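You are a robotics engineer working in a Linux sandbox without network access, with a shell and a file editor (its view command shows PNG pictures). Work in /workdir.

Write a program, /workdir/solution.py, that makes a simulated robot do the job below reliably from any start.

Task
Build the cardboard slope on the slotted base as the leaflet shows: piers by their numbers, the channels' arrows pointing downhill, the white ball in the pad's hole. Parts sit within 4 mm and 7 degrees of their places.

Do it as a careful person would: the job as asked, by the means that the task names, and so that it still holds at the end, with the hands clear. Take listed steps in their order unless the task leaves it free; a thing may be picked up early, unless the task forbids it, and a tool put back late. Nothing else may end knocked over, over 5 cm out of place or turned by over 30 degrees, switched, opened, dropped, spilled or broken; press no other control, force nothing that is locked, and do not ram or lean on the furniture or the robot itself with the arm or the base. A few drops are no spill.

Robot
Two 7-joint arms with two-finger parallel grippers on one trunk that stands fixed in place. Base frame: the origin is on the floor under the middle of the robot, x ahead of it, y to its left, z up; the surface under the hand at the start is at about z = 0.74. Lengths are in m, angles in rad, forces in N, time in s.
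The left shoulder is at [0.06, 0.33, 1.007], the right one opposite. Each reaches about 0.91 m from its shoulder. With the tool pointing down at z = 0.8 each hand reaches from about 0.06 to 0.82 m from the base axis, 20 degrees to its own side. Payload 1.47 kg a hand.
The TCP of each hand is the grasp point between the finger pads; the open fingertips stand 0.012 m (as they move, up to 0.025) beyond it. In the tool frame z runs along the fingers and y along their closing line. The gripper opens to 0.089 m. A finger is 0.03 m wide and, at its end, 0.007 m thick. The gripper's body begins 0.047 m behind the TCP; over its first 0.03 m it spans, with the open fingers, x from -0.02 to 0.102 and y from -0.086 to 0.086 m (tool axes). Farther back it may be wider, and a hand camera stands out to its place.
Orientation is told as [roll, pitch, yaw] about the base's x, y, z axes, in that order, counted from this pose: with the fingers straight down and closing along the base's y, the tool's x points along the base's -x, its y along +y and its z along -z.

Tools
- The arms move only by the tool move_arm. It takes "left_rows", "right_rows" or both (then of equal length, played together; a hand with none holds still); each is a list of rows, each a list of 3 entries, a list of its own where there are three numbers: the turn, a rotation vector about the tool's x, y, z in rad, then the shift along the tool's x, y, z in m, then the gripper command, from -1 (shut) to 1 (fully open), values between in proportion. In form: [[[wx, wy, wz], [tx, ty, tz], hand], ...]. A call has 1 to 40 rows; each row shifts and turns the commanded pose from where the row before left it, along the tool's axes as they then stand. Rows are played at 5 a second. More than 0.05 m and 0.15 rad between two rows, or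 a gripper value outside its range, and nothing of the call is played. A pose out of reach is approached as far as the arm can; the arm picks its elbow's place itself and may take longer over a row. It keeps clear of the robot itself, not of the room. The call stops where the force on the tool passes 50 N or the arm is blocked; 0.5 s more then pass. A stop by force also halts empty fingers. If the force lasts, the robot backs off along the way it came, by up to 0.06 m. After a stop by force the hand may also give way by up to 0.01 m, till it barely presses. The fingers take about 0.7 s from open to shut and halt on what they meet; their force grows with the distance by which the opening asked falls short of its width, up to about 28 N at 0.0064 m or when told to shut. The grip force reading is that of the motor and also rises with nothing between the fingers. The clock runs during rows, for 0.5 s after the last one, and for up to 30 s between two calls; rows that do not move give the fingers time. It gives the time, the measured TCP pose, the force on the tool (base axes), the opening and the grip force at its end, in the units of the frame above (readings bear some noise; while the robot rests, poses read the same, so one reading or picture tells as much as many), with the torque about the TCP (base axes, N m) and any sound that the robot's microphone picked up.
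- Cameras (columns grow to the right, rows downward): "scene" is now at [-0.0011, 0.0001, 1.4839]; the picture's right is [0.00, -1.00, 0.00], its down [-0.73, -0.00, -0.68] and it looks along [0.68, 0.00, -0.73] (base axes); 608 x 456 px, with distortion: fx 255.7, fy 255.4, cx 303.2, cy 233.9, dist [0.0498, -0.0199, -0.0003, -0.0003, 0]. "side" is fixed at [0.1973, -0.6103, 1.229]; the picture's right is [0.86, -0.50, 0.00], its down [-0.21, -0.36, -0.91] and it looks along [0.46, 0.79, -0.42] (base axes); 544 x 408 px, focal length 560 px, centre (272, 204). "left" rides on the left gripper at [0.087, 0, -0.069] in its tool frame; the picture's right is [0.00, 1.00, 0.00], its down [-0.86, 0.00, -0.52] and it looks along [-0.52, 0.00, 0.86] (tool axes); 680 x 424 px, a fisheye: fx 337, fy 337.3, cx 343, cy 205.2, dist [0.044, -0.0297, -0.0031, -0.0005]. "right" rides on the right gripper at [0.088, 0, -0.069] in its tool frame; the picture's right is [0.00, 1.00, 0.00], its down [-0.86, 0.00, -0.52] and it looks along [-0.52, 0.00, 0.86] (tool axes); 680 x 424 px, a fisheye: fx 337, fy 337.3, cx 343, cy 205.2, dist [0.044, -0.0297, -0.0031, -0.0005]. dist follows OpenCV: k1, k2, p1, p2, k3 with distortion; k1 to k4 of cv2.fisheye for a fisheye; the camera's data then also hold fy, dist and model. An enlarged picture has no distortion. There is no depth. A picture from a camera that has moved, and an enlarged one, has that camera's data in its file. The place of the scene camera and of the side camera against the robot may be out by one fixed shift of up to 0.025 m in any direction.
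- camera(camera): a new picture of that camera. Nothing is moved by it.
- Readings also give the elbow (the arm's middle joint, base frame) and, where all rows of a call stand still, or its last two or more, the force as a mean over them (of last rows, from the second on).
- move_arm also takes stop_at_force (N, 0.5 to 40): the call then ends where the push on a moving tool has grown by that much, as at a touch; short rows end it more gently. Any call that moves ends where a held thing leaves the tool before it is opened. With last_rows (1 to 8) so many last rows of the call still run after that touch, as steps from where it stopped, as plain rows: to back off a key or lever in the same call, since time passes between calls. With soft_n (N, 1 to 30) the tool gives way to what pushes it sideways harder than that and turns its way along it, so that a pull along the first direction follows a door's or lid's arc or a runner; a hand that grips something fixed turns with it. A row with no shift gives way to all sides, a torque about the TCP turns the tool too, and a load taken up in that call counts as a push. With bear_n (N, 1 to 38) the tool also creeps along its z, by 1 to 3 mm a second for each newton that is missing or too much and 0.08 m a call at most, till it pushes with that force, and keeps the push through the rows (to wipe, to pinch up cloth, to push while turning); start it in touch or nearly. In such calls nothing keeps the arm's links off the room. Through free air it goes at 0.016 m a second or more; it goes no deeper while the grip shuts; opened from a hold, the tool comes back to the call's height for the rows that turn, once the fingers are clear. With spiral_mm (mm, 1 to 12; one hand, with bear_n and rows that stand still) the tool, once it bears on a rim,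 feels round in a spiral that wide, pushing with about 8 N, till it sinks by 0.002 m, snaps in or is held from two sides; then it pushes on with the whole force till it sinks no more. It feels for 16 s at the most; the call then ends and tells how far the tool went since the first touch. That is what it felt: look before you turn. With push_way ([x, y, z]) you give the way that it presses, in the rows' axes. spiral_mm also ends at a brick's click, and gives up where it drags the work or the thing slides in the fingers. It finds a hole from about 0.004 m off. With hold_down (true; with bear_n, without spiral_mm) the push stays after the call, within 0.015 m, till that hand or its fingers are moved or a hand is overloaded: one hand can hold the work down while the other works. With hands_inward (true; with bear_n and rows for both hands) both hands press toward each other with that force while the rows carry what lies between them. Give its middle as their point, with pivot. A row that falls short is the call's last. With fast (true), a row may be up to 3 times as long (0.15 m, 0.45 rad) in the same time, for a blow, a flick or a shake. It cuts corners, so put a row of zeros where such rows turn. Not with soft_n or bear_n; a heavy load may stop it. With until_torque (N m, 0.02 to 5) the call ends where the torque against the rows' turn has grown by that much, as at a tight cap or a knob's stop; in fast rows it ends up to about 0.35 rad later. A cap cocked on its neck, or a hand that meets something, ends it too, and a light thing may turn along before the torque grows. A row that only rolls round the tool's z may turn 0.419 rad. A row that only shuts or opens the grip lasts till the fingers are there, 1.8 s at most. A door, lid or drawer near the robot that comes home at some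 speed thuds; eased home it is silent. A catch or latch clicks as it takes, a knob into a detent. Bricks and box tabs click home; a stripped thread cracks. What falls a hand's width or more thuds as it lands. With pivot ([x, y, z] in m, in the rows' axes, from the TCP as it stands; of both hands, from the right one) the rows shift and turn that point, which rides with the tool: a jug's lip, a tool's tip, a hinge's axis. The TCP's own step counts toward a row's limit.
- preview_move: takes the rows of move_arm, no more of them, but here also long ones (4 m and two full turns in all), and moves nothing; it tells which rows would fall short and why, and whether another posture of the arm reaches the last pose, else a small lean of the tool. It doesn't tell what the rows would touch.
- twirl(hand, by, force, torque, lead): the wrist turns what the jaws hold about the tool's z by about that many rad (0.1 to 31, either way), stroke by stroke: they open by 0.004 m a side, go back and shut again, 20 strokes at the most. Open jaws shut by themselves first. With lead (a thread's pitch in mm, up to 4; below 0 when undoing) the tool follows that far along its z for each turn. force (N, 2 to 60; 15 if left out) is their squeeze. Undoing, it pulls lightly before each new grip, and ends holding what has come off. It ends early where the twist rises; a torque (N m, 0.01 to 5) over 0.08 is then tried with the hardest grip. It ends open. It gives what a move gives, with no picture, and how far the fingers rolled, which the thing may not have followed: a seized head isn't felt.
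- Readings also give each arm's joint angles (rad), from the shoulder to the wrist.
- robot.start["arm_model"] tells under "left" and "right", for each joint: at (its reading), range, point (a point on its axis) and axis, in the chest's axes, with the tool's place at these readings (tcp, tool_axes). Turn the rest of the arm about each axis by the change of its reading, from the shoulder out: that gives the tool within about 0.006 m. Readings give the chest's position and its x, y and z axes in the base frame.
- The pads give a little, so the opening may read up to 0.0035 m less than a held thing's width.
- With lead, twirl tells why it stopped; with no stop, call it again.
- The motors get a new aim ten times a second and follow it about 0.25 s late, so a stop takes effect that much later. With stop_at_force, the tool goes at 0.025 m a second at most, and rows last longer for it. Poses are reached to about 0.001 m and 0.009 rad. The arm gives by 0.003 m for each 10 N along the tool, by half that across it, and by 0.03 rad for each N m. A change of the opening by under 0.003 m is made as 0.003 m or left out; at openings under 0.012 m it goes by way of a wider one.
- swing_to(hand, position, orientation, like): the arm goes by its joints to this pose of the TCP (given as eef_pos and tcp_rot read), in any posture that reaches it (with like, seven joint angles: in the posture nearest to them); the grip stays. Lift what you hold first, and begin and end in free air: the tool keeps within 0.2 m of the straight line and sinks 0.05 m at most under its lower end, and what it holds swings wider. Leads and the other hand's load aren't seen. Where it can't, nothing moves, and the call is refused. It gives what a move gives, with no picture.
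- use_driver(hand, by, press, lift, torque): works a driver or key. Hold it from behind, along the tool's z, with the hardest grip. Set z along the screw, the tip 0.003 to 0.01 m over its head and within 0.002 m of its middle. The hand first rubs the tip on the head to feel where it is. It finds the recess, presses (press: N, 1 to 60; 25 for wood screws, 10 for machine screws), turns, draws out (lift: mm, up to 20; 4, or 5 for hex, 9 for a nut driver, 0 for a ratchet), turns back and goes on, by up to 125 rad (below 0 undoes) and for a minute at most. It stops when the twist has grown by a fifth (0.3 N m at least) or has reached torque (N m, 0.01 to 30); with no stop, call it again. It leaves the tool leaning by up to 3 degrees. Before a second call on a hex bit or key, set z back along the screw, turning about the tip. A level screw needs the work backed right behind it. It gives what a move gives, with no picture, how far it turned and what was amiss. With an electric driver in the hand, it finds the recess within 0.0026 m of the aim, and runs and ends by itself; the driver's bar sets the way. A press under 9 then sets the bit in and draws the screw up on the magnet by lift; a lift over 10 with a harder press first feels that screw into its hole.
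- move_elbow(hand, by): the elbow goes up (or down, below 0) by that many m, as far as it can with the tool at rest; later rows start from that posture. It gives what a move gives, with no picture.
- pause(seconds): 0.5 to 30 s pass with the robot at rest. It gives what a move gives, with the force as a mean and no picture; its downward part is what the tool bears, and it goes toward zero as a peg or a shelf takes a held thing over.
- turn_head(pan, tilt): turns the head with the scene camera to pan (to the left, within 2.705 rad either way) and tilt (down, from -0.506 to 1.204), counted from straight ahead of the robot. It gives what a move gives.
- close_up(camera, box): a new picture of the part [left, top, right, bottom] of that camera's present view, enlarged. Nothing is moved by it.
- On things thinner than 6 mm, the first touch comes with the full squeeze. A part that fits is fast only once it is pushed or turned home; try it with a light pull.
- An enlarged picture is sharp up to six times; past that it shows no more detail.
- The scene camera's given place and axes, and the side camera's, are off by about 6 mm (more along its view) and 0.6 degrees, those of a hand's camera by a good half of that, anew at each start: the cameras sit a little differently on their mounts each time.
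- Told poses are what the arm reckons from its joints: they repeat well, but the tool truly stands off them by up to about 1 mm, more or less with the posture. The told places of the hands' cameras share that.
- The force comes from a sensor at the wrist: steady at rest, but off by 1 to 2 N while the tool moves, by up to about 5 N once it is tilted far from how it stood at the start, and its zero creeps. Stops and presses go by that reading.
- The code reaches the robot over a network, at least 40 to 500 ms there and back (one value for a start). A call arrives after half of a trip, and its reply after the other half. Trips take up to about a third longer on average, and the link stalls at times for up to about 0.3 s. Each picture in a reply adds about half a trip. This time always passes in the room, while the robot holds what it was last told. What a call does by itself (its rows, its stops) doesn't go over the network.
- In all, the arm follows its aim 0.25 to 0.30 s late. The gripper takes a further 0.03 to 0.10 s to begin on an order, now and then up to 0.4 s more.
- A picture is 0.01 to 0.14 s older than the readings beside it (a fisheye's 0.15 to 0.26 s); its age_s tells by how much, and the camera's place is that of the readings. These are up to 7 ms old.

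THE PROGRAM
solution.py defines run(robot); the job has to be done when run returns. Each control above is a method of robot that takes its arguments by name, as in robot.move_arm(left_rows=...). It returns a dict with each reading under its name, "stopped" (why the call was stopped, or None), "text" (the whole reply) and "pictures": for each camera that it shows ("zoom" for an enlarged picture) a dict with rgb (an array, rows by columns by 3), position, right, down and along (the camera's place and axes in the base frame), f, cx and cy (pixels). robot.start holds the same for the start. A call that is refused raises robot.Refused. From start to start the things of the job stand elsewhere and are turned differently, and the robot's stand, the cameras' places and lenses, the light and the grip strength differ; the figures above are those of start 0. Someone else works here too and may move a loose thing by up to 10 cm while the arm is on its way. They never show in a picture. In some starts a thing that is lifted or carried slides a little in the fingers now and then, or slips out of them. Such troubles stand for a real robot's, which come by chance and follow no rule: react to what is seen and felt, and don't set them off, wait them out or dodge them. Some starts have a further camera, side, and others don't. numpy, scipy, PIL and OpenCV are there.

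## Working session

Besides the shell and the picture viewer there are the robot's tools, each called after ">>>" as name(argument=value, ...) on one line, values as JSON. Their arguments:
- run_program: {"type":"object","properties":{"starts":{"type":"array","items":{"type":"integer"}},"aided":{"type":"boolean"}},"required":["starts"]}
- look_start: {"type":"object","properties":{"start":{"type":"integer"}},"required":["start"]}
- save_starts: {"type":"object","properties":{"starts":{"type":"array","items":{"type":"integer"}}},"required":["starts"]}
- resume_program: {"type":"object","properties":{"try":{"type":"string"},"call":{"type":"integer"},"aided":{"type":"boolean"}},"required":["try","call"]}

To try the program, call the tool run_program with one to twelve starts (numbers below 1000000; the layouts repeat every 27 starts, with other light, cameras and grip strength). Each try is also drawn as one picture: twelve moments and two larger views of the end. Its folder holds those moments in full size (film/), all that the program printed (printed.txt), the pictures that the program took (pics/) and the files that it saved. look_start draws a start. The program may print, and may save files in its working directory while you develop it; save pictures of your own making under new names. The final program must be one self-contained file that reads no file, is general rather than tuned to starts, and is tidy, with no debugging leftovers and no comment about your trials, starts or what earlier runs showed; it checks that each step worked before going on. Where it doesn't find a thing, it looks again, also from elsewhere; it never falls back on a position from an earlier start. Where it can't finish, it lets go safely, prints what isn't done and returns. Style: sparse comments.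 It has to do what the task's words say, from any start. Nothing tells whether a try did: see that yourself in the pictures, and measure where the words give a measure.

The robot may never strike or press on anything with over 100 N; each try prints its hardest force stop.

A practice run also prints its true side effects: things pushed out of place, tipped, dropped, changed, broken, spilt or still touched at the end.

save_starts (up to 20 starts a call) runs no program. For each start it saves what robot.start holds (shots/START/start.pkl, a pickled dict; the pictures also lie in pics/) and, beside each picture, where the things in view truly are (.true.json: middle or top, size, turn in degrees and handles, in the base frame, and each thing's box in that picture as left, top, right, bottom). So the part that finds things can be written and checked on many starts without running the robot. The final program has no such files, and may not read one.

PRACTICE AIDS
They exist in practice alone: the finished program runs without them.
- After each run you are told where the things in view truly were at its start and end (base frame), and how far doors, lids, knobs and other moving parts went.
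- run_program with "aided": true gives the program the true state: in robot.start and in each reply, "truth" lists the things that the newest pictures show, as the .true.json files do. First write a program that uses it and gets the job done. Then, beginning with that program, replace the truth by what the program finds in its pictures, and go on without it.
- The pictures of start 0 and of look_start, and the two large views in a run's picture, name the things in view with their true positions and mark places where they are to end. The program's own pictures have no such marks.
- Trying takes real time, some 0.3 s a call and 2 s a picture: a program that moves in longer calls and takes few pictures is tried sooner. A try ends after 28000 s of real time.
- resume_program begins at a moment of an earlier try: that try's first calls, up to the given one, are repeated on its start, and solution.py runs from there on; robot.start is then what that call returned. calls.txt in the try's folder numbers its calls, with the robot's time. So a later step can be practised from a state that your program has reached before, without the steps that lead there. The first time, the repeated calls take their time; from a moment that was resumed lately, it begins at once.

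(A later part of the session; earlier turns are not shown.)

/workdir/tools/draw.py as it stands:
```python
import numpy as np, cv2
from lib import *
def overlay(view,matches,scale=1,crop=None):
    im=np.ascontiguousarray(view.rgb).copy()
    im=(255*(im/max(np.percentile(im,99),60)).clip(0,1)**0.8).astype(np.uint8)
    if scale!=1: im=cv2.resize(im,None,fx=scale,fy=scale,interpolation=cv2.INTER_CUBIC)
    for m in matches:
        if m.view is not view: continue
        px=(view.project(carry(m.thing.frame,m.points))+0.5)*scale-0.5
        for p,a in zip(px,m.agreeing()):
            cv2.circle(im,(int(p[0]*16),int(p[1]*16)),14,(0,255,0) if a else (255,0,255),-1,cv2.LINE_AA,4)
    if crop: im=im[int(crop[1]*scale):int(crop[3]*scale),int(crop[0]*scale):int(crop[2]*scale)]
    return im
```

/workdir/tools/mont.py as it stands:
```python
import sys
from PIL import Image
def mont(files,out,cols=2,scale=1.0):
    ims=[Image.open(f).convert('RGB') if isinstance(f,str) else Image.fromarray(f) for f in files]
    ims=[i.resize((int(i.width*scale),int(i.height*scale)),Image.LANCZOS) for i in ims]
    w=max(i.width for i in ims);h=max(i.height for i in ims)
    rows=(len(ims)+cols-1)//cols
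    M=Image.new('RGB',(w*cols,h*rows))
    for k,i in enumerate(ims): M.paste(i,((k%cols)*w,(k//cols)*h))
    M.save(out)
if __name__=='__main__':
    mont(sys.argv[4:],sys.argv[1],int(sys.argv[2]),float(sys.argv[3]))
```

>>> run_program(starts=[78,71,50,52,53,54,55,56,57,58,59,60], aided=true)

```text
start 78: the program ran to its end; ended at 419 s after 232 calls; force stops 0; side effects: none; picture: runs/040_start78/film.png
truly, at the start (base frame, m): card pier middle [0.665, 0.09, 0.798], turned -112.0 degrees; card pier middle [0.71, 0.201, 0.79], turned -112.0 degrees; card pier middle [0.65, 0.052, 0.776], turned -112.0 degrees; card pier middle [0.695, 0.164, 0.769], turned -112.0 degrees; card backstop middle [0.68, 0.127, 0.776], turned -112.0 degrees; card channel middle [0.64, -0.144, 0.749], turned -96.0 degrees; card channel middle [0.726, -0.138, 0.749], turned -99.0 degrees; target pad middle [0.519, -0.244, 0.748], turned -151.0 degrees; white ball middle [0.848, -0.276, 0.749], turned 83.0 degrees; metal spacer middle [0.576, -0.398, 0.76], turned -90.0 degrees; orange ball middle [0.532, -0.422, 0.755], turned 90.0 degrees; metal spacer middle [0.624, -0.398, 0.76], turned -90.0 degrees; metal spacer middle [0.576, -0.446, 0.76], turned -90.0 degrees; orange ball middle [0.532, -0.47, 0.755], turned 90.0 degrees; metal spacer middle [0.624, -0.446, 0.76], turned -90.0 degrees; pier holder middle [0.68, 0.127, 0.749], turned -112.0 degrees
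truly, at the end (base frame, m): card pier middle [0.559, 0.2, 0.798], turned -90.0 degrees; card pier middle [0.559, 0.09, 0.79], turned -90.0 degrees; card pier middle [0.559, 0.04, 0.776], turned -90.0 degrees; card pier middle [0.559, -0.07, 0.769], turned -90.0 degrees; card backstop middle [0.559, -0.155, 0.776], turned -90.0 degrees; card channel middle [0.559, 0.143, 0.836], turned -90.0 degrees; card channel middle [0.559, -0.017, 0.793], turned -90.0 degrees; target pad middle [0.558, -0.118, 0.766], turned -180.0 degrees; white ball middle [0.558, -0.118, 0.781], turned -9.0 degrees; metal spacer middle [0.576, -0.398, 0.76], turned -90.0 degrees; metal spacer middle [0.624, -0.398, 0.76], turned -90.0 degrees; orange ball middle [0.532, -0.422, 0.755], turned 90.0 degrees; metal spacer middle [0.576, -0.446, 0.76], turned -90.0 degrees; metal spacer middle [0.624, -0.446, 0.76], turned -90.0 degrees; orange ball middle [0.532, -0.47, 0.755], turned 90.0 degrees; metal spacer middle [0.576, -0.494, 0.76], turned -90.0 degrees
The slope is built.

start 71: the program ran to its end; ended at 465 s after 267 calls; force stops 0; side effects: none; picture: runs/040_start71/film.png
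truly, at the start (base frame, m): card pier middle [0.692, 0.19, 0.798], turned -104.0 degrees; card pier middle [0.722, 0.306, 0.79], turned -104.0 degrees; card pier middle [0.682, 0.151, 0.776], turned -104.0 degrees; card pier middle [0.712, 0.268, 0.769], turned -104.0 degrees; card backstop middle [0.702, 0.229, 0.776], turned -104.0 degrees; card channel middle [0.656, -0.027, 0.749], turned 93.0 degrees; card channel middle [0.724, -0.032, 0.749], turned 89.0 degrees; target pad middle [0.535, -0.254, 0.748], turned -76.0 degrees; white ball middle [0.713, -0.167, 0.749], turned 82.0 degrees; metal spacer middle [0.576, -0.398, 0.76], turned -90.0 degrees; orange ball middle [0.532, -0.422, 0.755], turned 90.0 degrees; ball rest middle [0.724, -0.265, 0.745], turned -90.0 degrees; metal spacer middle [0.624, -0.398, 0.76], turned -90.0 degrees; pier holder middle [0.702, 0.229, 0.749], turned -104.0 degrees; metal spacer middle [0.576, -0.446, 0.76], turned -90.0 degrees; orange ball middle [0.532, -0.47, 0.755], turned 90.0 degrees
truly, at the end (base frame, m): card pier middle [0.559, 0.2, 0.798], turned -90.0 degrees; card pier middle [0.559, 0.09, 0.79], turned -91.0 degrees; card pier middle [0.559, 0.04, 0.776], turned -90.0 degrees; card pier middle [0.559, -0.07, 0.769], turned -90.0 degrees; card backstop middle [0.559, -0.155, 0.776], turned -90.0 degrees; card channel middle [0.559, 0.145, 0.836], turned -90.0 degrees; card channel middle [0.56, -0.017, 0.793], turned -90.0 degrees; target pad middle [0.559, -0.118, 0.766], turned -90.0 degrees; white ball middle [0.559, -0.118, 0.781], turned 61.0 degrees; metal spacer middle [0.576, -0.398, 0.76], turned -90.0 degrees; metal spacer middle [0.624, -0.398, 0.76], turned -90.0 degrees; orange ball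 middle [0.532, -0.422, 0.755], turned 90.0 degrees; metal spacer middle [0.576, -0.446, 0.76], turned -90.0 degrees; metal spacer middle [0.624, -0.446, 0.76], turned -90.0 degrees; orange ball middle [0.532, -0.47, 0.755], turned 90.0 degrees; metal spacer middle [0.576, -0.494, 0.76], turned -90.0 degrees
Trying again: the lower channel isn't where it was
The slope is built.

start 50: the program ran to its end; ended at 379 s after 234 calls; force stops 0; side effects: none; picture: runs/040_start50/film.png
truly, at the start (base frame, m): card pier middle [0.652, 0.098, 0.798], turned -90.0 degrees; card pier middle [0.653, 0.218, 0.79], turned -90.0 degrees; card pier middle [0.652, 0.058, 0.776], turned -90.0 degrees; card pier middle [0.653, 0.178, 0.769], turned -90.0 degrees; card backstop middle [0.653, 0.138, 0.776], turned -90.0 degrees; card channel middle [0.647, -0.063, 0.749], turned 67.0 degrees; card channel middle [0.729, -0.12, 0.749], turned -91.0 degrees; target pad middle [0.618, -0.305, 0.748], turned -11.0 degrees; white ball middle [0.863, -0.235, 0.749], turned -43.0 degrees; orange ball middle [0.532, -0.422, 0.755], turned 90.0 degrees; metal spacer middle [0.576, -0.398, 0.76], turned -90.0 degrees; pier holder middle [0.653, 0.138, 0.749], turned -90.0 degrees; metal spacer middle [0.624, -0.398, 0.76], turned -90.0 degrees; metal spacer middle [0.576, -0.446, 0.76], turned -90.0 degrees; orange ball middle [0.532, -0.47, 0.755], turned 90.0 degrees; metal spacer middle [0.624, -0.446, 0.76], turned -90.0 degrees
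truly, at the end (base frame, m): card pier middle [0.559, 0.2, 0.798], turned -90.0 degrees; card pier middle [0.559, 0.09, 0.79], turned -90.0 degrees; card pier middle [0.559, 0.04, 0.776], turned -90.0 degrees; card pier middle [0.559, -0.07, 0.769], turned -90.0 degrees; card backstop middle [0.559, -0.155, 0.776], turned -90.0 degrees; card channel middle [0.559, 0.145, 0.836], turned -90.0 degrees; card channel middle [0.56, -0.015, 0.793], turned -90.0 degrees; target pad middle [0.558, -0.117, 0.766], turned 0.0 degrees; white ball middle [0.558, -0.117, 0.781], turned -132.0 degrees; metal spacer middle [0.576, -0.398, 0.76], turned -90.0 degrees; metal spacer middle [0.624, -0.398, 0.76], turned -90.0 degrees; orange ball middle [0.532, -0.422, 0.755], turned 90.0 degrees; metal spacer middle [0.576, -0.446, 0.76], turned -90.0 degrees; metal spacer middle [0.624, -0.446, 0.76], turned -90.0 degrees; orange ball middle [0.532, -0.47, 0.755], turned 90.0 degrees; metal spacer middle [0.576, -0.494, 0.76], turned -90.0 degrees
The slope is built.

start 52: the program ran to its end; ended at 457 s after 245 calls; force stops 0; side effects: none; picture: runs/040_start52/film.png
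truly, at the start (base frame, m): card pier middle [0.672, 0.272, 0.798], turned -81.0 degrees; card pier middle [0.654, 0.39, 0.79], turned -81.0 degrees; card pier middle [0.678, 0.232, 0.776], turned -81.0 degrees; card pier middle [0.66, 0.351, 0.769], turned -81.0 degrees; card backstop middle [0.666, 0.311, 0.776], turned -81.0 degrees; card channel middle [0.626, 0.038, 0.749], turned 89.0 degrees; card channel middle [0.684, 0.067, 0.749], turned -85.0 degrees; target pad middle [0.612, -0.175, 0.748], turned -6.0 degrees; white ball middle [0.784, -0.104, 0.749], turned -8.0 degrees; metal spacer middle [0.576, -0.298, 0.76], turned -90.0 degrees; orange ball middle [0.532, -0.322, 0.755], turned 90.0 degrees
truly, at the end (base frame, m): card pier middle [0.559, 0.3, 0.798], turned -90.0 degrees; card pier middle [0.559, 0.19, 0.79], turned -90.0 degrees; card pier middle [0.559, 0.14, 0.776], turned -90.0 degrees; card pier middle [0.559, 0.03, 0.769], turned -90.0 degrees; card backstop middle [0.559, -0.055, 0.776], turned -89.0 degrees; card channel middle [0.56, 0.243, 0.836], turned -90.0 degrees; card channel middle [0.559, 0.083, 0.793], turned -90.0 degrees; target pad middle [0.559, -0.018, 0.766], turned 0.0 degrees; white ball middle [0.559, -0.018, 0.781], turned -95.0 degrees; metal spacer middle [0.576, -0.298, 0.76], turned -90.0 degrees; metal spacer middle [0.624, -0.298, 0.76], turned -90.0 degrees; orange ball middle [0.532, -0.322, 0.755], turned 90.0 degrees; metal spacer middle [0.576, -0.346, 0.76], turned -90.0 degrees; metal spacer middle [0.624, -0.346, 0.76], turned -90.0 degrees; orange ball middle [0.532, -0.37, 0.755], turned 90.0 degrees; metal spacer middle [0.576, -0.394, 0.76], turned -90.0 degrees
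The slope is built.

start 53: the program ran to its end; ended at 496 s after 259 calls; force stops 0; side effects: none; picture: runs/040_start53/film.png
truly, at the start (base frame, m): card pier middle [0.699, 0.104, 0.798], turned -78.0 degrees; card pier middle [0.674, 0.221, 0.79], turned -78.0 degrees; card pier middle [0.707, 0.064, 0.776], turned -78.0 degrees; card pier middle [0.682, 0.182, 0.769], turned -78.0 degrees; card backstop middle [0.691, 0.143, 0.776], turned -78.0 degrees; card channel middle [0.701, -0.228, 0.749], turned -72.0 degrees; card channel middle [0.814, -0.106, 0.749], turned -90.0 degrees; target pad middle [0.558, -0.309, 0.748], turned -140.0 degrees; white ball middle [0.73, -0.177, 0.749], turned -121.0 degrees; pier holder middle [0.691, 0.143, 0.749], turned -78.0 degrees
truly, at the end (base frame, m): card pier middle [0.609, 0.15, 0.798], turned -90.0 degrees; card pier middle [0.609, 0.04, 0.79], turned -91.0 degrees; card pier middle [0.609, -0.01, 0.776], turned -90.0 degrees; card pier middle [0.609, -0.12, 0.769], turned -90.0 degrees; card backstop middle [0.609, -0.205, 0.776], turned -90.0 degrees; card channel middle [0.609, -0.066, 0.793], turned -90.0 degrees; card channel middle [0.61, 0.094, 0.836], turned -90.0 degrees; target pad middle [0.609, -0.168, 0.766], turned -91.0 degrees; white ball middle [0.609, -0.168, 0.781], turned -149.0 degrees; metal spacer middle [0.626, -0.448, 0.76], turned -90.0 degrees; orange ball middle [0.582, -0.472, 0.755], turned 90.0 degrees; metal spacer middle [0.626, -0.496, 0.76], turned -90.0 degrees; metal spacer middle [0.674, -0.448, 0.76], turned -90.0 degrees; orange ball middle [0.582, -0.52, 0.755], turned 90.0 degrees; metal spacer middle [0.674, -0.496, 0.76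], turned -90.0 degrees; metal spacer middle [0.626, -0.544, 0.76], turned -90.0 degrees
Trying again: the pad isn't where it was
The slope is built.

start 54: the program ran to its end; ended at 467 s after 282 calls; force stops 0; side effects: none; picture: runs/040_start54/film.png
truly, at the start (base frame, m): card pier middle [0.638, 0.217, 0.798], turned -92.0 degrees; card pier middle [0.643, 0.337, 0.79], turned -92.0 degrees; card pier middle [0.637, 0.177, 0.776], turned -92.0 degrees; card pier middle [0.641, 0.297, 0.769], turned -92.0 degrees; card backstop middle [0.64, 0.257, 0.776], turned -92.0 degrees; card channel middle [0.66, -0.055, 0.749], turned -97.0 degrees; card channel middle [0.736, 0.016, 0.749], turned -92.0 degrees; target pad middle [0.654, -0.198, 0.748], turned 31.0 degrees; white ball middle [0.774, -0.197, 0.749], turned -22.0 degrees; tower base middle [0.569, -0.645, 0.851], turned -90.0 degrees; metal spacer middle [0.576, -0.442, 0.76], turned -90.0 degrees; orange ball middle [0.532, -0.37, 0.755], turned 90.0 degrees; pier holder middle [0.64, 0.257, 0.749], turned -92.0 degrees; metal spacer middle [0.576, -0.394, 0.76], turned -90.0 degrees; metal spacer middle [0.624, -0.442, 0.76], turned -90.0 degrees; orange ball middle [0.532, -0.322, 0.755], turned 90.0 degrees
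truly, at the end (base frame, m): card pier middle [0.559, 0.3, 0.798], turned -90.0 degrees; card pier middle [0.559, 0.19, 0.79], turned -90.0 degrees; card pier middle [0.559, 0.14, 0.776], turned -90.0 degrees; card pier middle [0.559, 0.03, 0.769], turned -90.0 degrees; card backstop middle [0.559, -0.055, 0.776], turned -91.0 degrees; card channel middle [0.56, 0.084, 0.793], turned -90.0 degrees; card channel middle [0.558, 0.243, 0.836], turned -90.0 degrees; target pad middle [0.558, -0.017, 0.766], turned 90.0 degrees; white ball middle [0.558, -0.017, 0.781], turned -70.0 degrees; metal spacer middle [0.576, -0.298, 0.76], turned -90.0 degrees; metal spacer middle [0.624, -0.298, 0.76], turned -90.0 degrees; orange ball middle [0.532, -0.322, 0.755], turned 90.0 degrees; metal spacer middle [0.576, -0.346, 0.76], turned -90.0 degrees; metal spacer middle [0.624, -0.346, 0.76], turned -90.0 degrees; orange ball middle [0.532, -0.37, 0.755], turned 90.0 degrees; metal spacer middle [0.576, -0.394, 0.76], turned -90.0 degrees
Trying again: the pier 3 slipped from the fingers
Trying again: the left arm was stopped: stopped in row 2 (left hand): the held thing left the tool; the commanded pose is now the measured one
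Trying again: the pad slipped from the fingers
The slope is built.

start 55: the program ran to its end; ended at 500 s after 301 calls; force stops 0; side effects: none; picture: runs/040_start55/film.png
truly, at the start (base frame, m): card pier middle [0.658, 0.25, 0.798], turned -96.0 degrees; card pier middle [0.67, 0.37, 0.79], turned -96.0 degrees; card pier middle [0.654, 0.211, 0.776], turned -96.0 degrees; card pier middle [0.666, 0.33, 0.769], turned -96.0 degrees; card backstop middle [0.662, 0.29, 0.776], turned -96.0 degrees; card channel middle [0.665, -0.02, 0.749], turned -84.0 degrees; card channel middle [0.735, 0.077, 0.749], turned -92.0 degrees; target pad middle [0.61, -0.171, 0.748], turned -87.0 degrees; white ball middle [0.775, -0.129, 0.749], turned 150.0 degrees; orange ball middle [0.532, -0.322, 0.755], turned 90.0 degrees; metal spacer middle [0.576, -0.298, 0.76], turned -90.0 degrees; metal spacer middle [0.624, -0.298, 0.76], turned -90.0 degrees; metal spacer middle [0.576, -0.346, 0.76], turned -90.0 degrees; orange ball middle [0.532, -0.37, 0.755], turned 90.0 degrees
truly, at the end (base frame, m): card pier middle [0.559, 0.3, 0.798], turned -90.0 degrees; card pier middle [0.559, 0.19, 0.79], turned -90.0 degrees; card pier middle [0.559, 0.14, 0.776], turned -90.0 degrees; card pier middle [0.559, 0.03, 0.769], turned -90.0 degrees; card backstop middle [0.559, -0.055, 0.776], turned -90.0 degrees; card channel middle [0.559, 0.085, 0.793], turned -90.0 degrees; card channel middle [0.56, 0.243, 0.836], turned -90.0 degrees; target pad middle [0.559, -0.018, 0.766], turned -90.0 degrees; white ball middle [0.559, -0.018, 0.781], turned 78.0 degrees; metal spacer middle [0.576, -0.298, 0.76], turned -90.0 degrees; metal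 spacer middle [0.624, -0.298, 0.76], turned -90.0 degrees; orange ball middle [0.532, -0.322, 0.755], turned 90.0 degrees; metal spacer middle [0.576, -0.346, 0.76], turned -90.0 degrees; metal spacer middle [0.624, -0.346, 0.76], turned -90.0 degrees; orange ball middle [0.532, -0.37, 0.755], turned 90.0 degrees; metal spacer middle [0.576, -0.394, 0.76], turned -90.0 degrees
The slope is built.

start 56: the program ran to its end; ended at 464 s after 269 calls; force stops 0; side effects: none; picture: runs/040_start56/film.png
truly, at the start (base frame, m): card pier middle [0.671, 0.213, 0.798], turned -74.0 degrees; card pier middle [0.638, 0.328, 0.79], turned -74.0 degrees; card pier middle [0.682, 0.175, 0.776], turned -74.0 degrees; card pier middle [0.649, 0.29, 0.769], turned -74.0 degrees; card backstop middle [0.66, 0.251, 0.776], turned -74.0 degrees; card channel middle [0.636, -0.175, 0.749], turned -94.0 degrees; card channel middle [0.717, 0.044, 0.749], turned -120.0 degrees; target pad middle [0.555, -0.276, 0.748], turned 131.0 degrees; white ball middle [0.74, -0.166, 0.749], turned -165.0 degrees; ball rest middle [0.724, -0.265, 0.745], turned -90.0 degrees; metal spacer middle [0.576, -0.398, 0.76], turned -90.0 degrees; metal spacer middle [0.624, -0.398, 0.76], turned -90.0 degrees; orange ball middle [0.532, -0.422, 0.755], turned 90.0 degrees; metal spacer middle [0.576, -0.446, 0.76], turned -90.0 degrees; metal spacer middle [0.624, -0.446, 0.76], turned -90.0 degrees; catch dish middle [0.714, -0.385, 0.748], turned -90.0 degrees
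truly, at the end (base frame, m): card pier middle [0.559, 0.199, 0.798], turned -90.0 degrees; card pier middle [0.559, 0.089, 0.79], turned -90.0 degrees; card pier middle [0.559, 0.04, 0.776], turned -90.0 degrees; card pier middle [0.559, -0.07, 0.769], turned -90.0 degrees; card backstop middle [0.559, -0.155, 0.776], turned -90.0 degrees; card channel middle [0.56, -0.016, 0.793], turned -90.0 degrees; card channel middle [0.559, 0.142, 0.836], turned -90.0 degrees; target pad middle [0.559, -0.117, 0.766], turned 89.0 degrees; white ball middle [0.559, -0.117, 0.781], turned 162.0 degrees; metal spacer middle [0.576, -0.398, 0.76], turned -90.0 degrees; metal spacer middle [0.624, -0.398, 0.76], turned -90.0 degrees; orange ball middle [0.532, -0.422, 0.755], turned 90.0 degrees; metal spacer middle [0.576, -0.446, 0.76], turned -90.0 degrees; metal spacer middle [0.624, -0.446, 0.76], turned -90.0 degrees; orange ball middle [0.532, -0.47, 0.755], turned 90.0 degrees; metal spacer middle [0.576, -0.494, 0.76], turned -90.0 degrees
Trying again: the pad isn't where it was
The slope is built.

start 57: the program ran to its end; ended at 500 s after 265 calls; force stops 0; side effects: none; picture: runs/040_start57/film.png
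truly, at the start (base frame, m): card pier middle [0.68, 0.157, 0.798], turned -96.0 degrees; card pier middle [0.693, 0.276, 0.79], turned -96.0 degrees; card pier middle [0.676, 0.117, 0.776], turned -96.0 degrees; card pier middle [0.689, 0.236, 0.769], turned -96.0 degrees; card backstop middle [0.684, 0.197, 0.776], turned -96.0 degrees; card channel middle [0.634, -0.033, 0.749], turned 90.0 degrees; card channel middle [0.714, -0.054, 0.749], turned -90.0 degrees; target pad middle [0.637, -0.242, 0.748], turned -99.0 degrees; white ball middle [0.785, -0.21, 0.749], turned -22.0 degrees; metal spacer middle [0.576, -0.398, 0.76], turned -90.0 degrees; orange ball middle [0.532, -0.422, 0.755], turned 90.0 degrees; metal spacer middle [0.624, -0.398, 0.76], turned -90.0 degrees; pier holder middle [0.684, 0.197, 0.749], turned -96.0 degrees; metal spacer middle [0.576, -0.446, 0.76], turned -90.0 degrees; orange ball middle [0.532, -0.47, 0.755], turned 90.0 degrees; ball rest middle [0.724, -0.265, 0.745], turned -90.0 degrees
truly, at the end (base frame, m): card pier middle [0.558, 0.2, 0.798], turned -90.0 degrees; card pier middle [0.559, 0.09, 0.79], turned -90.0 degrees; card pier middle [0.559, 0.04, 0.776], turned -90.0 degrees; card pier middle [0.559, -0.07, 0.769], turned -90.0 degrees; card backstop middle [0.56, -0.155, 0.776], turned -89.0 degrees; card channel middle [0.559, 0.144, 0.836], turned -90.0 degrees; card channel middle [0.559, -0.016, 0.793], turned -90.0 degrees; target pad middle [0.559, -0.117, 0.766], turned -90.0 degrees; white ball middle [0.559, -0.117, 0.781], turned -101.0 degrees; metal spacer middle [0.576, -0.398, 0.76], turned -90.0 degrees; metal spacer middle [0.624, -0.398, 0.76], turned -90.0 degrees; orange ball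 middle [0.532, -0.422, 0.755], turned 90.0 degrees; metal spacer middle [0.576, -0.446, 0.76], turned -90.0 degrees; metal spacer middle [0.624, -0.446, 0.76], turned -90.0 degrees; orange ball middle [0.532, -0.47, 0.755], turned 90.0 degrees; metal spacer middle [0.576, -0.494, 0.76], turned -90.0 degrees
Trying again: the lower channel isn't where it was
The slope is built.

start 58: the program ran to its end; ended at 445 s after 240 calls; force stops 0; side effects: none; picture: runs/040_start58/film.png
truly, at the start (base frame, m): card pier middle [0.717, 0.077, 0.798], turned -88.0 degrees; card pier middle [0.713, 0.197, 0.79], turned -88.0 degrees; card pier middle [0.718, 0.037, 0.776], turned -88.0 degrees; card pier middle [0.714, 0.157, 0.769], turned -88.0 degrees; card backstop middle [0.715, 0.117, 0.776], turned -88.0 degrees; card channel middle [0.659, -0.107, 0.749], turned -84.0 degrees; card channel middle [0.729, -0.141, 0.749], turned -91.0 degrees; target pad middle [0.616, -0.371, 0.748], turned 49.0 degrees; white ball middle [0.832, -0.322, 0.749], turned -143.0 degrees; pier holder middle [0.715, 0.117, 0.749], turned -88.0 degrees
truly, at the end (base frame, m): card pier middle [0.559, 0.15, 0.798], turned -90.0 degrees; card pier middle [0.559, 0.04, 0.79], turned -90.0 degrees; card pier middle [0.559, -0.01, 0.776], turned -91.0 degrees; card pier middle [0.559, -0.12, 0.769], turned -90.0 degrees; card backstop middle [0.56, -0.205, 0.776], turned -90.0 degrees; card channel middle [0.559, 0.094, 0.836], turned -90.0 degrees; card channel middle [0.559, -0.065, 0.793], turned -90.0 degrees; target pad middle [0.559, -0.167, 0.766], turned 90.0 degrees; white ball middle [0.559, -0.167, 0.781], turned 130.0 degrees; metal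 spacer middle [0.576, -0.448, 0.76], turned -90.0 degrees; metal spacer middle [0.624, -0.448, 0.76], turned -90.0 degrees; orange ball middle [0.532, -0.472, 0.755], turned 90.0 degrees; metal spacer middle [0.576, -0.496, 0.76], turned -90.0 degrees; metal spacer middle [0.624, -0.496, 0.76], turned -90.0 degrees; orange ball middle [0.532, -0.52, 0.755], turned 90.0 degrees; metal spacer middle [0.576, -0.544, 0.76], turned -90.0 degrees
The slope is built.

start 59: the program ran to its end; ended at 764 s after 398 calls; force stops 0; side effects: none; picture: runs/040_start59/film.png
truly, at the start (base frame, m): card pier middle [0.67, 0.253, 0.798], turned -99.0 degrees; card pier middle [0.689, 0.372, 0.79], turned -99.0 degrees; card pier middle [0.664, 0.214, 0.776], turned -99.0 degrees; card pier middle [0.683, 0.332, 0.769], turned -99.0 degrees; card backstop middle [0.677, 0.293, 0.776], turned -99.0 degrees; card channel middle [0.647, -0.129, 0.749], turned -108.0 degrees; card channel middle [0.724, -0.068, 0.749], turned 94.0 degrees; target pad middle [0.534, -0.26, 0.748], turned -160.0 degrees; white ball middle [0.81, -0.191, 0.749], turned -112.0 degrees; metal spacer middle [0.576, -0.348, 0.76], turned -90.0 degrees; ball rest middle [0.724, -0.215, 0.745], turned -90.0 degrees; orange ball middle [0.532, -0.372, 0.755], turned 90.0 degrees; metal spacer middle [0.624, -0.348, 0.76], turned -90.0 degrees; metal spacer middle [0.576, -0.396, 0.76], turned -90.0 degrees; metal spacer middle [0.624, -0.396, 0.76], turned -90.0 degrees; orange ball middle [0.532, -0.42, 0.755], turned 90.0 degrees
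truly, at the end (base frame, m): card pier middle [0.559, 0.25, 0.798], turned -90.0 degrees; card pier middle [0.559, 0.14, 0.79], turned -90.0 degrees; card pier middle [0.559, 0.09, 0.776], turned -90.0 degrees; card pier middle [0.559, -0.02, 0.769], turned -90.0 degrees; card backstop middle [0.559, -0.105, 0.776], turned -90.0 degrees; card channel middle [0.559, 0.195, 0.836], turned -90.0 degrees; card channel middle [0.559, 0.034, 0.793], turned -90.0 degrees; target pad middle [0.559, -0.068, 0.766], turned -179.0 degrees; white ball middle [0.559, -0.068, 0.781], turned 150.0 degrees; metal spacer middle [0.576, -0.348, 0.76], turned -90.0 degrees; metal spacer middle [0.624, -0.348, 0.76], turned -90.0 degrees; orange ball middle [0.532, -0.372, 0.755], turned 90.0 degrees; metal spacer middle [0.576, -0.396, 0.76], turned -90.0 degrees; metal spacer middle [0.624, -0.396, 0.76], turned -90.0 degrees; orange ball middle [0.532, -0.42, 0.755], turned 90.0 degrees; metal spacer middle [0.576, -0.444, 0.76], turned -90.0 degrees
Trying again: the backstop slipped from the fingers
Trying again: the fingers missed the backstop
Trying again: the fingers missed the backstop
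Trying again: the fingers missed the backstop
Trying again: the fingers missed the backstop
Trying again: the fingers missed the backstop
The slope is built.

start 60: the program ran to its end; ended at 411 s after 238 calls; force stops 0; side effects: none; picture: runs/040_start60/film.png
truly, at the start (base frame, m): card pier middle [0.71, 0.206, 0.798], turned -79.0 degrees; card pier middle [0.687, 0.324, 0.79], turned -79.0 degrees; card pier middle [0.717, 0.167, 0.776], turned -79.0 degrees; card pier middle [0.695, 0.285, 0.769], turned -79.0 degrees; card backstop middle [0.702, 0.246, 0.776], turned -79.0 degrees; card channel middle [0.671, -0.061, 0.749], turned 93.0 degrees; card channel middle [0.728, -0.142, 0.749], turned -92.0 degrees; target pad middle [0.639, -0.254, 0.748], turned 70.0 degrees; white ball middle [0.576, -0.243, 0.749], turned -68.0 degrees; metal spacer middle [0.576, -0.398, 0.76], turned -90.0 degrees; pier holder middle [0.702, 0.246, 0.749], turned -79.0 degrees; orange ball middle [0.532, -0.422, 0.755], turned 90.0 degrees; ball rest middle [0.724, -0.265, 0.745], turned -90.0 degrees; metal spacer middle [0.624, -0.398, 0.76], turned -90.0 degrees; metal spacer middle [0.576, -0.446, 0.76], turned -90.0 degrees
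truly, at the end (base frame, m): card pier middle [0.559, 0.2, 0.798], turned -90.0 degrees; card pier middle [0.559, 0.09, 0.79], turned -90.0 degrees; card pier middle [0.559, 0.039, 0.776], turned -90.0 degrees; card pier middle [0.559, -0.071, 0.769], turned -90.0 degrees; card backstop middle [0.559, -0.155, 0.776], turned -90.0 degrees; card channel middle [0.558, 0.144, 0.836], turned -90.0 degrees; card channel middle [0.559, -0.018, 0.793], turned -90.0 degrees; target pad middle [0.559, -0.118, 0.766], turned 89.0 degrees; white ball middle [0.559, -0.118, 0.781], turned -65.0 degrees; metal spacer middle [0.576, -0.398, 0.76], turned -90.0 degrees; metal spacer middle [0.624, -0.398, 0.76], turned -90.0 degrees; orange ball middle [0.532, -0.422, 0.755], turned 90.0 degrees; metal spacer middle [0.576, -0.446, 0.76], turned -90.0 degrees; metal spacer middle [0.624, -0.446, 0.76], turned -90.0 degrees; orange ball middle [0.532, -0.47, 0.755], turned 90.0 degrees; metal spacer middle [0.576, -0.494, 0.76], turned -90.0 degrees
The slope is built.
```

```bash
cd /workdir; python tools/brief.py 040 | sed 's/\[#[0-9]* NOTE tilt[^]]*\]//g; s/  */ /g' | cut -c1-900; cat tools/f.sh
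```

```text
040_start50: P1:L P2:L P3:L~ P4:L pad:R~ B:L lo:R up:R ball:R #230 379s
040_start52: P1:L P2:L P3:L P4:L pad:R~ B:L lo:L up:L ball:R #241 456s
040_start53: P1:L P2:L P3:L~ P4:L~ pad:R [#136 gone] pad:R~ B:L16 lo:R up:R32 ball:R #255 494s
040_start54: P1:L P2:L P3:L [#85 slip] [#86 the left arm was stopped: stopped in row 2 (left hand): the held thing left the tool] {f035 0.96 e1 t16 z782} P3:L [#105 poor pier 3 0.6] [#108 poor pier 3 0.59] P4:L pad:R [#153 slip] {f058 1.0 e1 t6 z768} pad:L B:L~ lo:R up:L25 ball:R #278 467s
040_start55: P1:L P2:L P3:L P4:L pad:R~ B:L lo:R [#184 poor lower channel 0.59] up:L ball:R [#235 NOTE review lower channel 0.98 [3.4 0.4 2.9] [ 1.4 2.6 -0.5] top 4.8 vs truth [ 2.3 -1.8 -] up:L15>t lo:R up:L #297 500s
040_start56: P1:L P2:L~ P3:L P4:L~ [#122 poor pier 4 0.62] pad:R [#134 gone] pad:R~ B:L lo:R up:R~ ball:R #265 464s
040_start57: P1:L~ P2:L P3:L P4:L pad:R~ B:L~ lo:R [#186 gone] lo:R up:R ball:R #261 498s
040_start58: P1:L P2:L P3:L P4:L~ pad:R~ B:L lo:R up:R ball:R [#226 poor ball 0.65] #236 444s
040_start59: P1:L~ P2:L~ P3:L P4:L pad:R~ B:L [#165 slip] {f061 0.9 e1 t90 z761} B:L22 [#186 missed] {f067 0.93 e2 t90 z761} B:L21 [#210 missed] {f073 0.93 e1 t90 z761} B:L21 [#234 missed] {f079 0.95 e1 t90 z761} B:L21 [#255 missed] {f085 0.94 e1 t90 z761} B:L22 [#277 missed] {f091 0.96 e1 t90 z761} B:L45>h B:L lo:R up:R ball:R #394 762s
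040_start60: P1:L P2:L P3:L P4:L pad:R~ B:L~ lo:R up:R ball:R #234 410s
040_start71: P1:L P2:L P3:L~ [#98 poor pier 3 0.66] P4:L pad:R~ B:L~ lo:R [#188 gone] lo:R26 up:R ball:R #263 464s
040_start78: P1:L P2:L P3:L P4:L pad:R B:L~ lo:R up:R ball:R101 [#216 poor ball 0.65] #228 418s
f () 
{ 
    awk -v a="$2" -v b="$3" '{ if (match($0,/^    #[0-9]+/)) n=substr($1,2)+0; if (n>=a && n<=b) print }' runs/$1/log.txt | grep -v " view " | sed 's/  */ /g' | cut -c1-${4:-170}
}
```

```bash
cd /workdir; grep -n "backstop" runs/040_start59/log.txt | cut -c1-260 | head -70
```

```text
234:== backstop left cost 1.2 grip [ 0.   0.  60.8] [180.   0. -90.] open 20 to base [ 558.3 -105.2  745.9] [ 0.   0.  89.9]
241:  confirm backstop 0.64 [ 0.9 -0.1 -0. ] [-0.   0.   0.4] vs truth [-0.4  0.2 -0. ]
245:  confirm backstop 0.65 [-0.6  0.3 -0. ] [-0.   0.   0.1] vs truth [-0.8 -0.3 -0. ]
254:SETBACK backstop the backstop slipped from the fingers
255:FIND backstop [676. 291. 872.]
267:  fallen backstop 0.9 [662.4 193.4 761.7] [ 76.1  88.5 161.4] vs truth [-0.2 -0.7  0.9] {'centre': [0.665, 0.224, 0.761], 'yaw': -68.0, 'tilt': 90, 'foot_top_z': [0.758, 0.764]}
268:== backstop left cost 21.9 grip [-24.    0.   61.1] [180. -60.  -0.] open 62 to base [ 559.6 -106.1  746. ] [  0.    0.  -89.9]
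273:  confirm backstop 0.8 [-0.3 -0.5  0.9] [ 0.2  0.2 -0.1] vs truth [0.5 0.2 1. ]
276:  confirm backstop 0.86 [ 0.4 -0.  -0. ] [ 0.   0.1 -0.2] vs truth [0.5 0.2 0.5]
283:SETBACK backstop the fingers missed the backstop
284:FIND backstop [665. 224. 762.]
295:  fallen backstop 0.93 [663.1 190.5 762.1] [ 60.4  88.3 150.2] vs truth [ 0.2 -0.5  1.5] {'centre': [0.663, 0.221, 0.761], 'yaw': -59.0, 'tilt': 90, 'foot_top_z': [0.758, 0.764]}
296:== backstop left cost 21.4 grip [-23.7   0.   64.3] [180. -50.  -0.] open 62 to base [ 559.6 -106.1  746. ] [  0.    0.  -89.9]
305:  confirm backstop 0.85 [-0.  -0.6  1.3] [ 0.2  0.3 -0.2] vs truth [0.9 0.8 1.4]
308:  confirm backstop 0.91 [ 0.3 -0.3 -0.4] [-0.2  0.4 -0.2] vs truth [1.2 0.4 0.8]
315:SETBACK backstop the fingers missed the backstop
316:FIND backstop [664. 221. 762.]
328:  fallen backstop 0.93 [664.9 186.3 761.6] [-26.5 -88.3 -60. ] vs truth [ 0.  -0.8  1.4] {'centre': [0.663, 0.217, 0.761], 'yaw': 36.0, 'tilt': 90, 'foot_top_z': [0.758, 0.764]}
329:== backstop left cost 21.2 grip [23.7 -0.  64.3] [180.  50.  -0.] open 62 to base [ 559.6 -106.1  746. ] [ 0.   0.  90.1]
334:  confirm backstop 0.89 [ 0.5 -0.4  0.6] [-0.2 -0.1 -0. ] vs truth [-0.3 -0.2  1.9]
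337:  confirm backstop 0.86 [-0.2  0.1  0.1] [ 0.1 -0.1 -0. ] vs truth [-0.3 -0.1  1.6]
346:SETBACK backstop the fingers missed the backstop
347:FIND backstop [663. 217. 763.]
358:  fallen backstop 0.95 [666.6 184.1 761.6] [ 27.3  88.3 124.2] vs truth [ 0.  -1.1  1.4] {'centre': [0.663, 0.215, 0.761], 'yaw': 62.0, 'tilt': 90, 'foot_top_z': [0.758, 0.764]}
359:== backstop left cost 21.4 grip [-23.7   0.   64.3] [180. -50.  -0.] open 62 to base [ 559.6 -106.1  746. ] [  0.    0.  -89.9]
364:  confirm backstop 0.89 [-0.2  0.1  1.8] [ 0.3  0.6 -0.1] vs truth [-0.1  0.6  1.3]
367:  confirm backstop 0.89 [ 0.3 -0.9 -0.9] [ 0.1  0.5 -0.2] vs truth [ 0.9 -0.1  0.8]
374:SETBACK backstop the fingers missed the backstop
375:FIND backstop [664. 215. 762.]
387:  fallen backstop 0.94 [669.8 181.7 761.7] [ 66.   88.7 166.5] vs truth [ 0.3 -0.9  1. ] {'centre': [0.664, 0.212, 0.761], 'yaw': 77.0, 'tilt': 90, 'foot_top_z': [0.758, 0.764]}
388:== backstop left cost 22.1 grip [-22.6   0.   67. ] [180.  40. 180.] open 62 to base [ 559.6 -106.1  746. ] [  0.    0.  -89.9]
393:  confirm backstop 0.78 [-0.6  1.1  0.2] [ 0.3  0.  -0. ] vs truth [-0.7 -0.8  1.6]
396:  confirm backstop 0.9 [ 0.4 -0.5  1.1] [-0.1  0.  -0.1] vs truth [-0.4  0.3  1.2]
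403:SETBACK backstop the fingers missed the backstop
404:FIND backstop [664. 212. 762.]
415:  fallen backstop 0.96 [654.6 233.8 761.8] [ 80.  -89.5  29.7] vs truth [-0.2 -0.4  0.8] {'centre': [0.665, 0.206, 0.761], 'yaw': 75.0, 'tilt': 90, 'foot_top_z': [0.758, 0.764]}
416:== backstop left cost 44.7 grip [24.   0.  41.1] [180. -60. 180.] open 62 to holder [664.3 213.2 746. ] [ 0.  0. 81.]
420:  confirm backstop 0.95 [0.4 0.6 1.3] [ 0.1 -0.   0.2] vs truth [-0.4 -1.9  1.2]
423:  confirm backstop 0.88 [-0.3 -0.5 -0.1] [-0.2 -0.   0.1] vs truth [-0.  -1.7  0.9]
431:  inspect backstop base 1.00 [0.8 0.3 0. ] [ 0.   0.  -0.1] part 0.93 [-0.6  0.8 -2.3] [0.1 0.2 0.6] dev [-0.5 -0.5 26.3] [0.2 0.  1. ] vs truth [0.3 0.5 0.3]
435:  inspect backstop base 0.98 [ 0.6 -0.1  0. ] [0. 0. 0.] part 0.98 [ 0.  -0.7  0.4] [0.  0.1 0. ] dev [ 0.4 -0.7 16.3] [0.3 0.2 0.4] vs truth [-0.  -0.1  0.3]
443:  inspect backstop base 1.00 [-1.2 -0.3  0. ] [ 0.   0.  -0.2] part 0.95 [ 1.  -0.4 -0.7] [ 0.4 -0.1  0.5] dev [ 0.9 -0.6 -0.7] [ 0.4 -0.1  0.5] vs truth [-0.2  0.1 -0.7]
444:== backstop left cost 2.5 grip [ 0.   2.2 60.6] [180. -10. -90.] open 20 to base [ 559.6 -106.1  746. ] [ 0.   0.  90.1]
450:  confirm backstop 0.5 [-1.2 -0.  -0. ] [0.  0.4 0.8] vs truth [-1.1 -1.7 -0. ]
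454:  confirm backstop 0.57 [0.9 0.4 0. ] [ 0.  -0.1  0.1] vs truth [-1.3 -0.7 -0. ]
462:  inspect backstop base 0.88 [-0.4 -1.4 -0.4] [ 0.   0.  -0.1] part 0.90 [1.2 0.1 0.6] [ 0.6  0.1 -3. ] dev [ 1.2 -2.2 30. ] [ 0.7  0.2 -2.8] vs truth [-1.   0.4  0.6]
466:  inspect backstop base 0.85 [-0.2 -1.2  0.2] [ 0.   0.  -0.1] part 0.90 [-1.3 -0.4  0.5] [-0.4 -0.1  2.6] dev [-1.4 -0.2 16.6] [0.  0.1 2.7] vs truth [-0.8 -0.3  0.8]
475:  inspect backstop base 0.80 [-0.1 -1.3 -0.3] [ 0.   0.  -0.2] part 0.63 [ 1.2  0.2 -0.6] [ 0.3 -1.   0.2] dev [ 0.7  0.  -0.6] [ 0.3 -1.   0.2] vs truth [-1.1 -0.3 -0.9]
488:  review backstop 0.95 [ 0.4 -0.1  0.1] [ 0.4 -0.3 -1. ] top 0.4 vs truth [-1.  -0.5 -0.2]
588:  review backstop 0.96 [-0.1 -0.1 -0. ] [ 0.3 -0.5 -0.9] top 0.4 vs truth [-0.9 -0.5  0.4]
```

```bash
cd /workdir; source tools/f.sh; f 040_start59 176 187 200; echo; f 040_start59 200 211 200; cat tools/rv.py | head -30
```

```text
 fallen backstop 0.9 [662.4 193.4 761.7] [ 76.1 88.5 161.4] vs truth [-0.2 -0.7 0.9] {'centre': [0.665, 0.224, 0.761], 'yaw': -68.0, 'tilt': 90, 'foot_top_z': [0.758, 0.764]}
== backstop left cost 21.9 grip [-24. 0. 61.1] [180. -60. -0.] open 62 to base [ 559.6 -106.1 746. ] [ 0. 0. -89.9]
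 #177 329s r [ 547.9 -486.6 1049. ] y89.6 l[15.1 0. ] w88.9/0 F[ 0.4 -0.2 0.2] e-0.36 J[-0.1 0.2 -0.4 1.6 0.3 1.5 1.1] 
 #178 330s l [659.6 349.5 970.1] y-90.2 l[-0.2 -0.1] w88.9/0 F[-0.2 -0.2 -0.5] e0.30 J[ 0.3 0.5 -0.4 1.4 0.2 1.3 1.4] 
 #179 331s l [667.9 254.2 885.9] y-94.1 l[-29.6 3.7] w61.6/0 F[ 0.3 -0.4 -1.8] e0.32 J[ 0.1 0.6 -0.2 1.4 0.7 1.3 1.1] 
 confirm backstop 0.8 [-0.3 -0.5 0.9] [ 0.2 0.2 -0.1] vs truth [0.5 0.2 1. ]
 #181 336s l [669.2 255. 798.1] y-94.6 l[-29.6 3.8] w61.6/0 F[ 0.4 -0.6 -1.4] e0.32 J[ 0.1 0.8 -0.2 1.5 0.7 1.1 1. ] {'stop_at_force': 6} 
 confirm backstop 0.86 [ 0.4 -0. -0. ] [ 0. 0.1 -0.2] vs truth [0.5 0.2 0.5]
 #183 338s l [669.1 254.6 784.9] y-94.6 l[-29.6 3.9] w61.6/0 F[ 0.6 -0.5 -1.5] e0.32 J[ 0.1 0.8 -0.2 1.5 0.7 1.1 1. ] {'stop_at_force': 5} 
 at grip [-0.1 0.6 0.8] [ 0.4 0.2 -0.1] 
 #184 339s l [668.8 256.4 786.3] y-94.6 l[-29.5 3.5] w42.5/0 F[0.2 0.9 1. ] e0.32 J[ 0.1 0.8 -0.2 1.5 0.7 1.1 1. ] stopped in row 1 (left hand): the held thing left the tool; 
 TEXT stopped in row 1 (left hand): the held thing left the tool; the commanded pose is now the measured one
 #185 340s l [669.2 256.2 786.1] y-94.7 l[-29.5 3.6] w61.6/0 F[ 0.6 -0.3 -1.4] e0.31 J[ 0.1 0.8 -0.2 1.5 0.7 1.1 1. ] 
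 #186 342s l [669.5 257. 821.6] y-94.7 l[-29.5 3.6] w61.9/0 F[ 0.5 -0.3 -1.3] e0.32 J[ 0.1 0.7 -0.2 1.5 0.7 1.2 1.1] 
SETBACK backstop the fingers missed the backstop
FIND backstop [665. 224. 762.]
 #187 344s l [669.6 257.5 893.1] y-94.7 l[-29.4 3.6] w61.6/0 F[ 0.6 -0.3 -1.6] e0.32 J[ 0.1 0.6 -0.2 1.4 0.7 1.3 1.1] 

 #200 380s l [ 560.5 284.2 1050. ] y-89.9 l[-0.1 -0.1] w88.9/0 F[-0.3 -0.1 -0.3] e0.32 J[ 0.2 0.1 -0.1 1.7 0. 1.4 1.7] 
 #201 381s l [ 560.3 284.1 1049.9] y-89.9 l[-0.1 -0. ] w88.9/0 F[-0.1 0. -0.3] e0.32 J[ 0.2 0.1 -0.1 1.7 0. 1.4 1.7] 
 #202 383s l [663.5 254.6 891. ] y-89.7 l[-39.1 1.6] w61.6/0 F[ 0.7 -0.4 -1.8] e0.35 J[-0.1 0.6 0. 1.5 0.7 1.2 1.2] 
 confirm backstop 0.85 [-0. -0.6 1.3] [ 0.2 0.3 -0.2] vs truth [0.9 0.8 1.4]
 #204 388s l [664.7 255.2 799.3] y-89.7 l[-39.1 1.5] w61.6/0 F[ 0.7 -0.5 -1.4] e0.36 J[-0.1 0.8 0. 1.5 0.8 1.1 1. ] {'stop_at_force': 6} 
 confirm backstop 0.91 [ 0.3 -0.3 -0.4] [-0.2 0.4 -0.2] vs truth [1.2 0.4 0.8]
 #206 389s l [664.7 256.2 798.5] y-89.8 l[-40. 0.9] w61.9/0 F[ 0.9 -0.5 -1.6] e0.36 J[-0.1 0.8 0. 1.5 0.8 1.1 1. ] 
 #207 391s l [664.3 256.4 784.9] y-90.0 l[-40. 1.] w61.6/0 F[ 0.8 -0.7 -1.7] e0.36 J[-0.1 0.8 0. 1.5 0.8 1.1 1. ] {'stop_at_force': 5} 
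 at grip [ 1.1 -0.4 0. ] [-0. -0.1 0.1] 
 #208 392s l [664.3 256.4 785.1] y-89.9 l[-40. 1.] w46.8/0 F[ 0.9 -0.8 -1.5] e0.36 J[-0.1 0.8 0. 1.5 0.8 1.1 1. ] 
 #209 393s l [664.3 256.4 785. ] y-89.9 l[-40. 1.] w61.9/0 F[ 0.9 -0.6 -1.5] e0.36 J[-0.1 0.8 0. 1.5 0.8 1.1 1. ] 
 #210 395s l [665.4 256.2 820.4] y-89.9 l[-39.9 1. ] w61.9/0 F[ 0.8 -0.6 -1.9] e0.36 J[-0.1 0.7 0. 1.5 0.8 1.1 1. ] 
SETBACK backstop the fingers missed the backstop
FIND backstop [664. 221. 762.]
 #211 396s l [664.7 255.7 892.7] y-89.9 l[-39.9 1. ] w61.6/0 F[ 0.5 -0.7 -1.8] e0.36 J[-0.1 0.6 0. 1.5 0.7 1.2 1.1] 
import sys,pickle,glob; sys.path.insert(0,'/workdir/tools')
from lib import *
from draw import overlay
from mont import mont
def loadv(run,n,lens=None):
    hand,p,frame,gains,screens=pickle.load(open((glob.glob('/workdir/runs/'+run) or glob.glob('/workdir/runs/'+run+'*'))[0]+'/v%03d.pkl'%n,'rb'))
    p['rgb']=cv2.imdecode(p['rgb'],1)
    if lens is None: lens=Lens(); lens.frame=frame; lens.gains=gains
    v=View(p,lens,screens); v.hand=hand
    return v
def tonepic(v,k,lo,hi): return np.dstack([((v.tones[k]-lo)/(hi-lo)*255).clip(0,255).astype(np.uint8)]*3)
if __name__=='__main__':
    mont([loadv(sys.argv[1],int(n)).rgb for n in sys.argv[4:]],'/workdir/view/a.png',int(sys.argv[2]),float(sys.argv[3]))
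```

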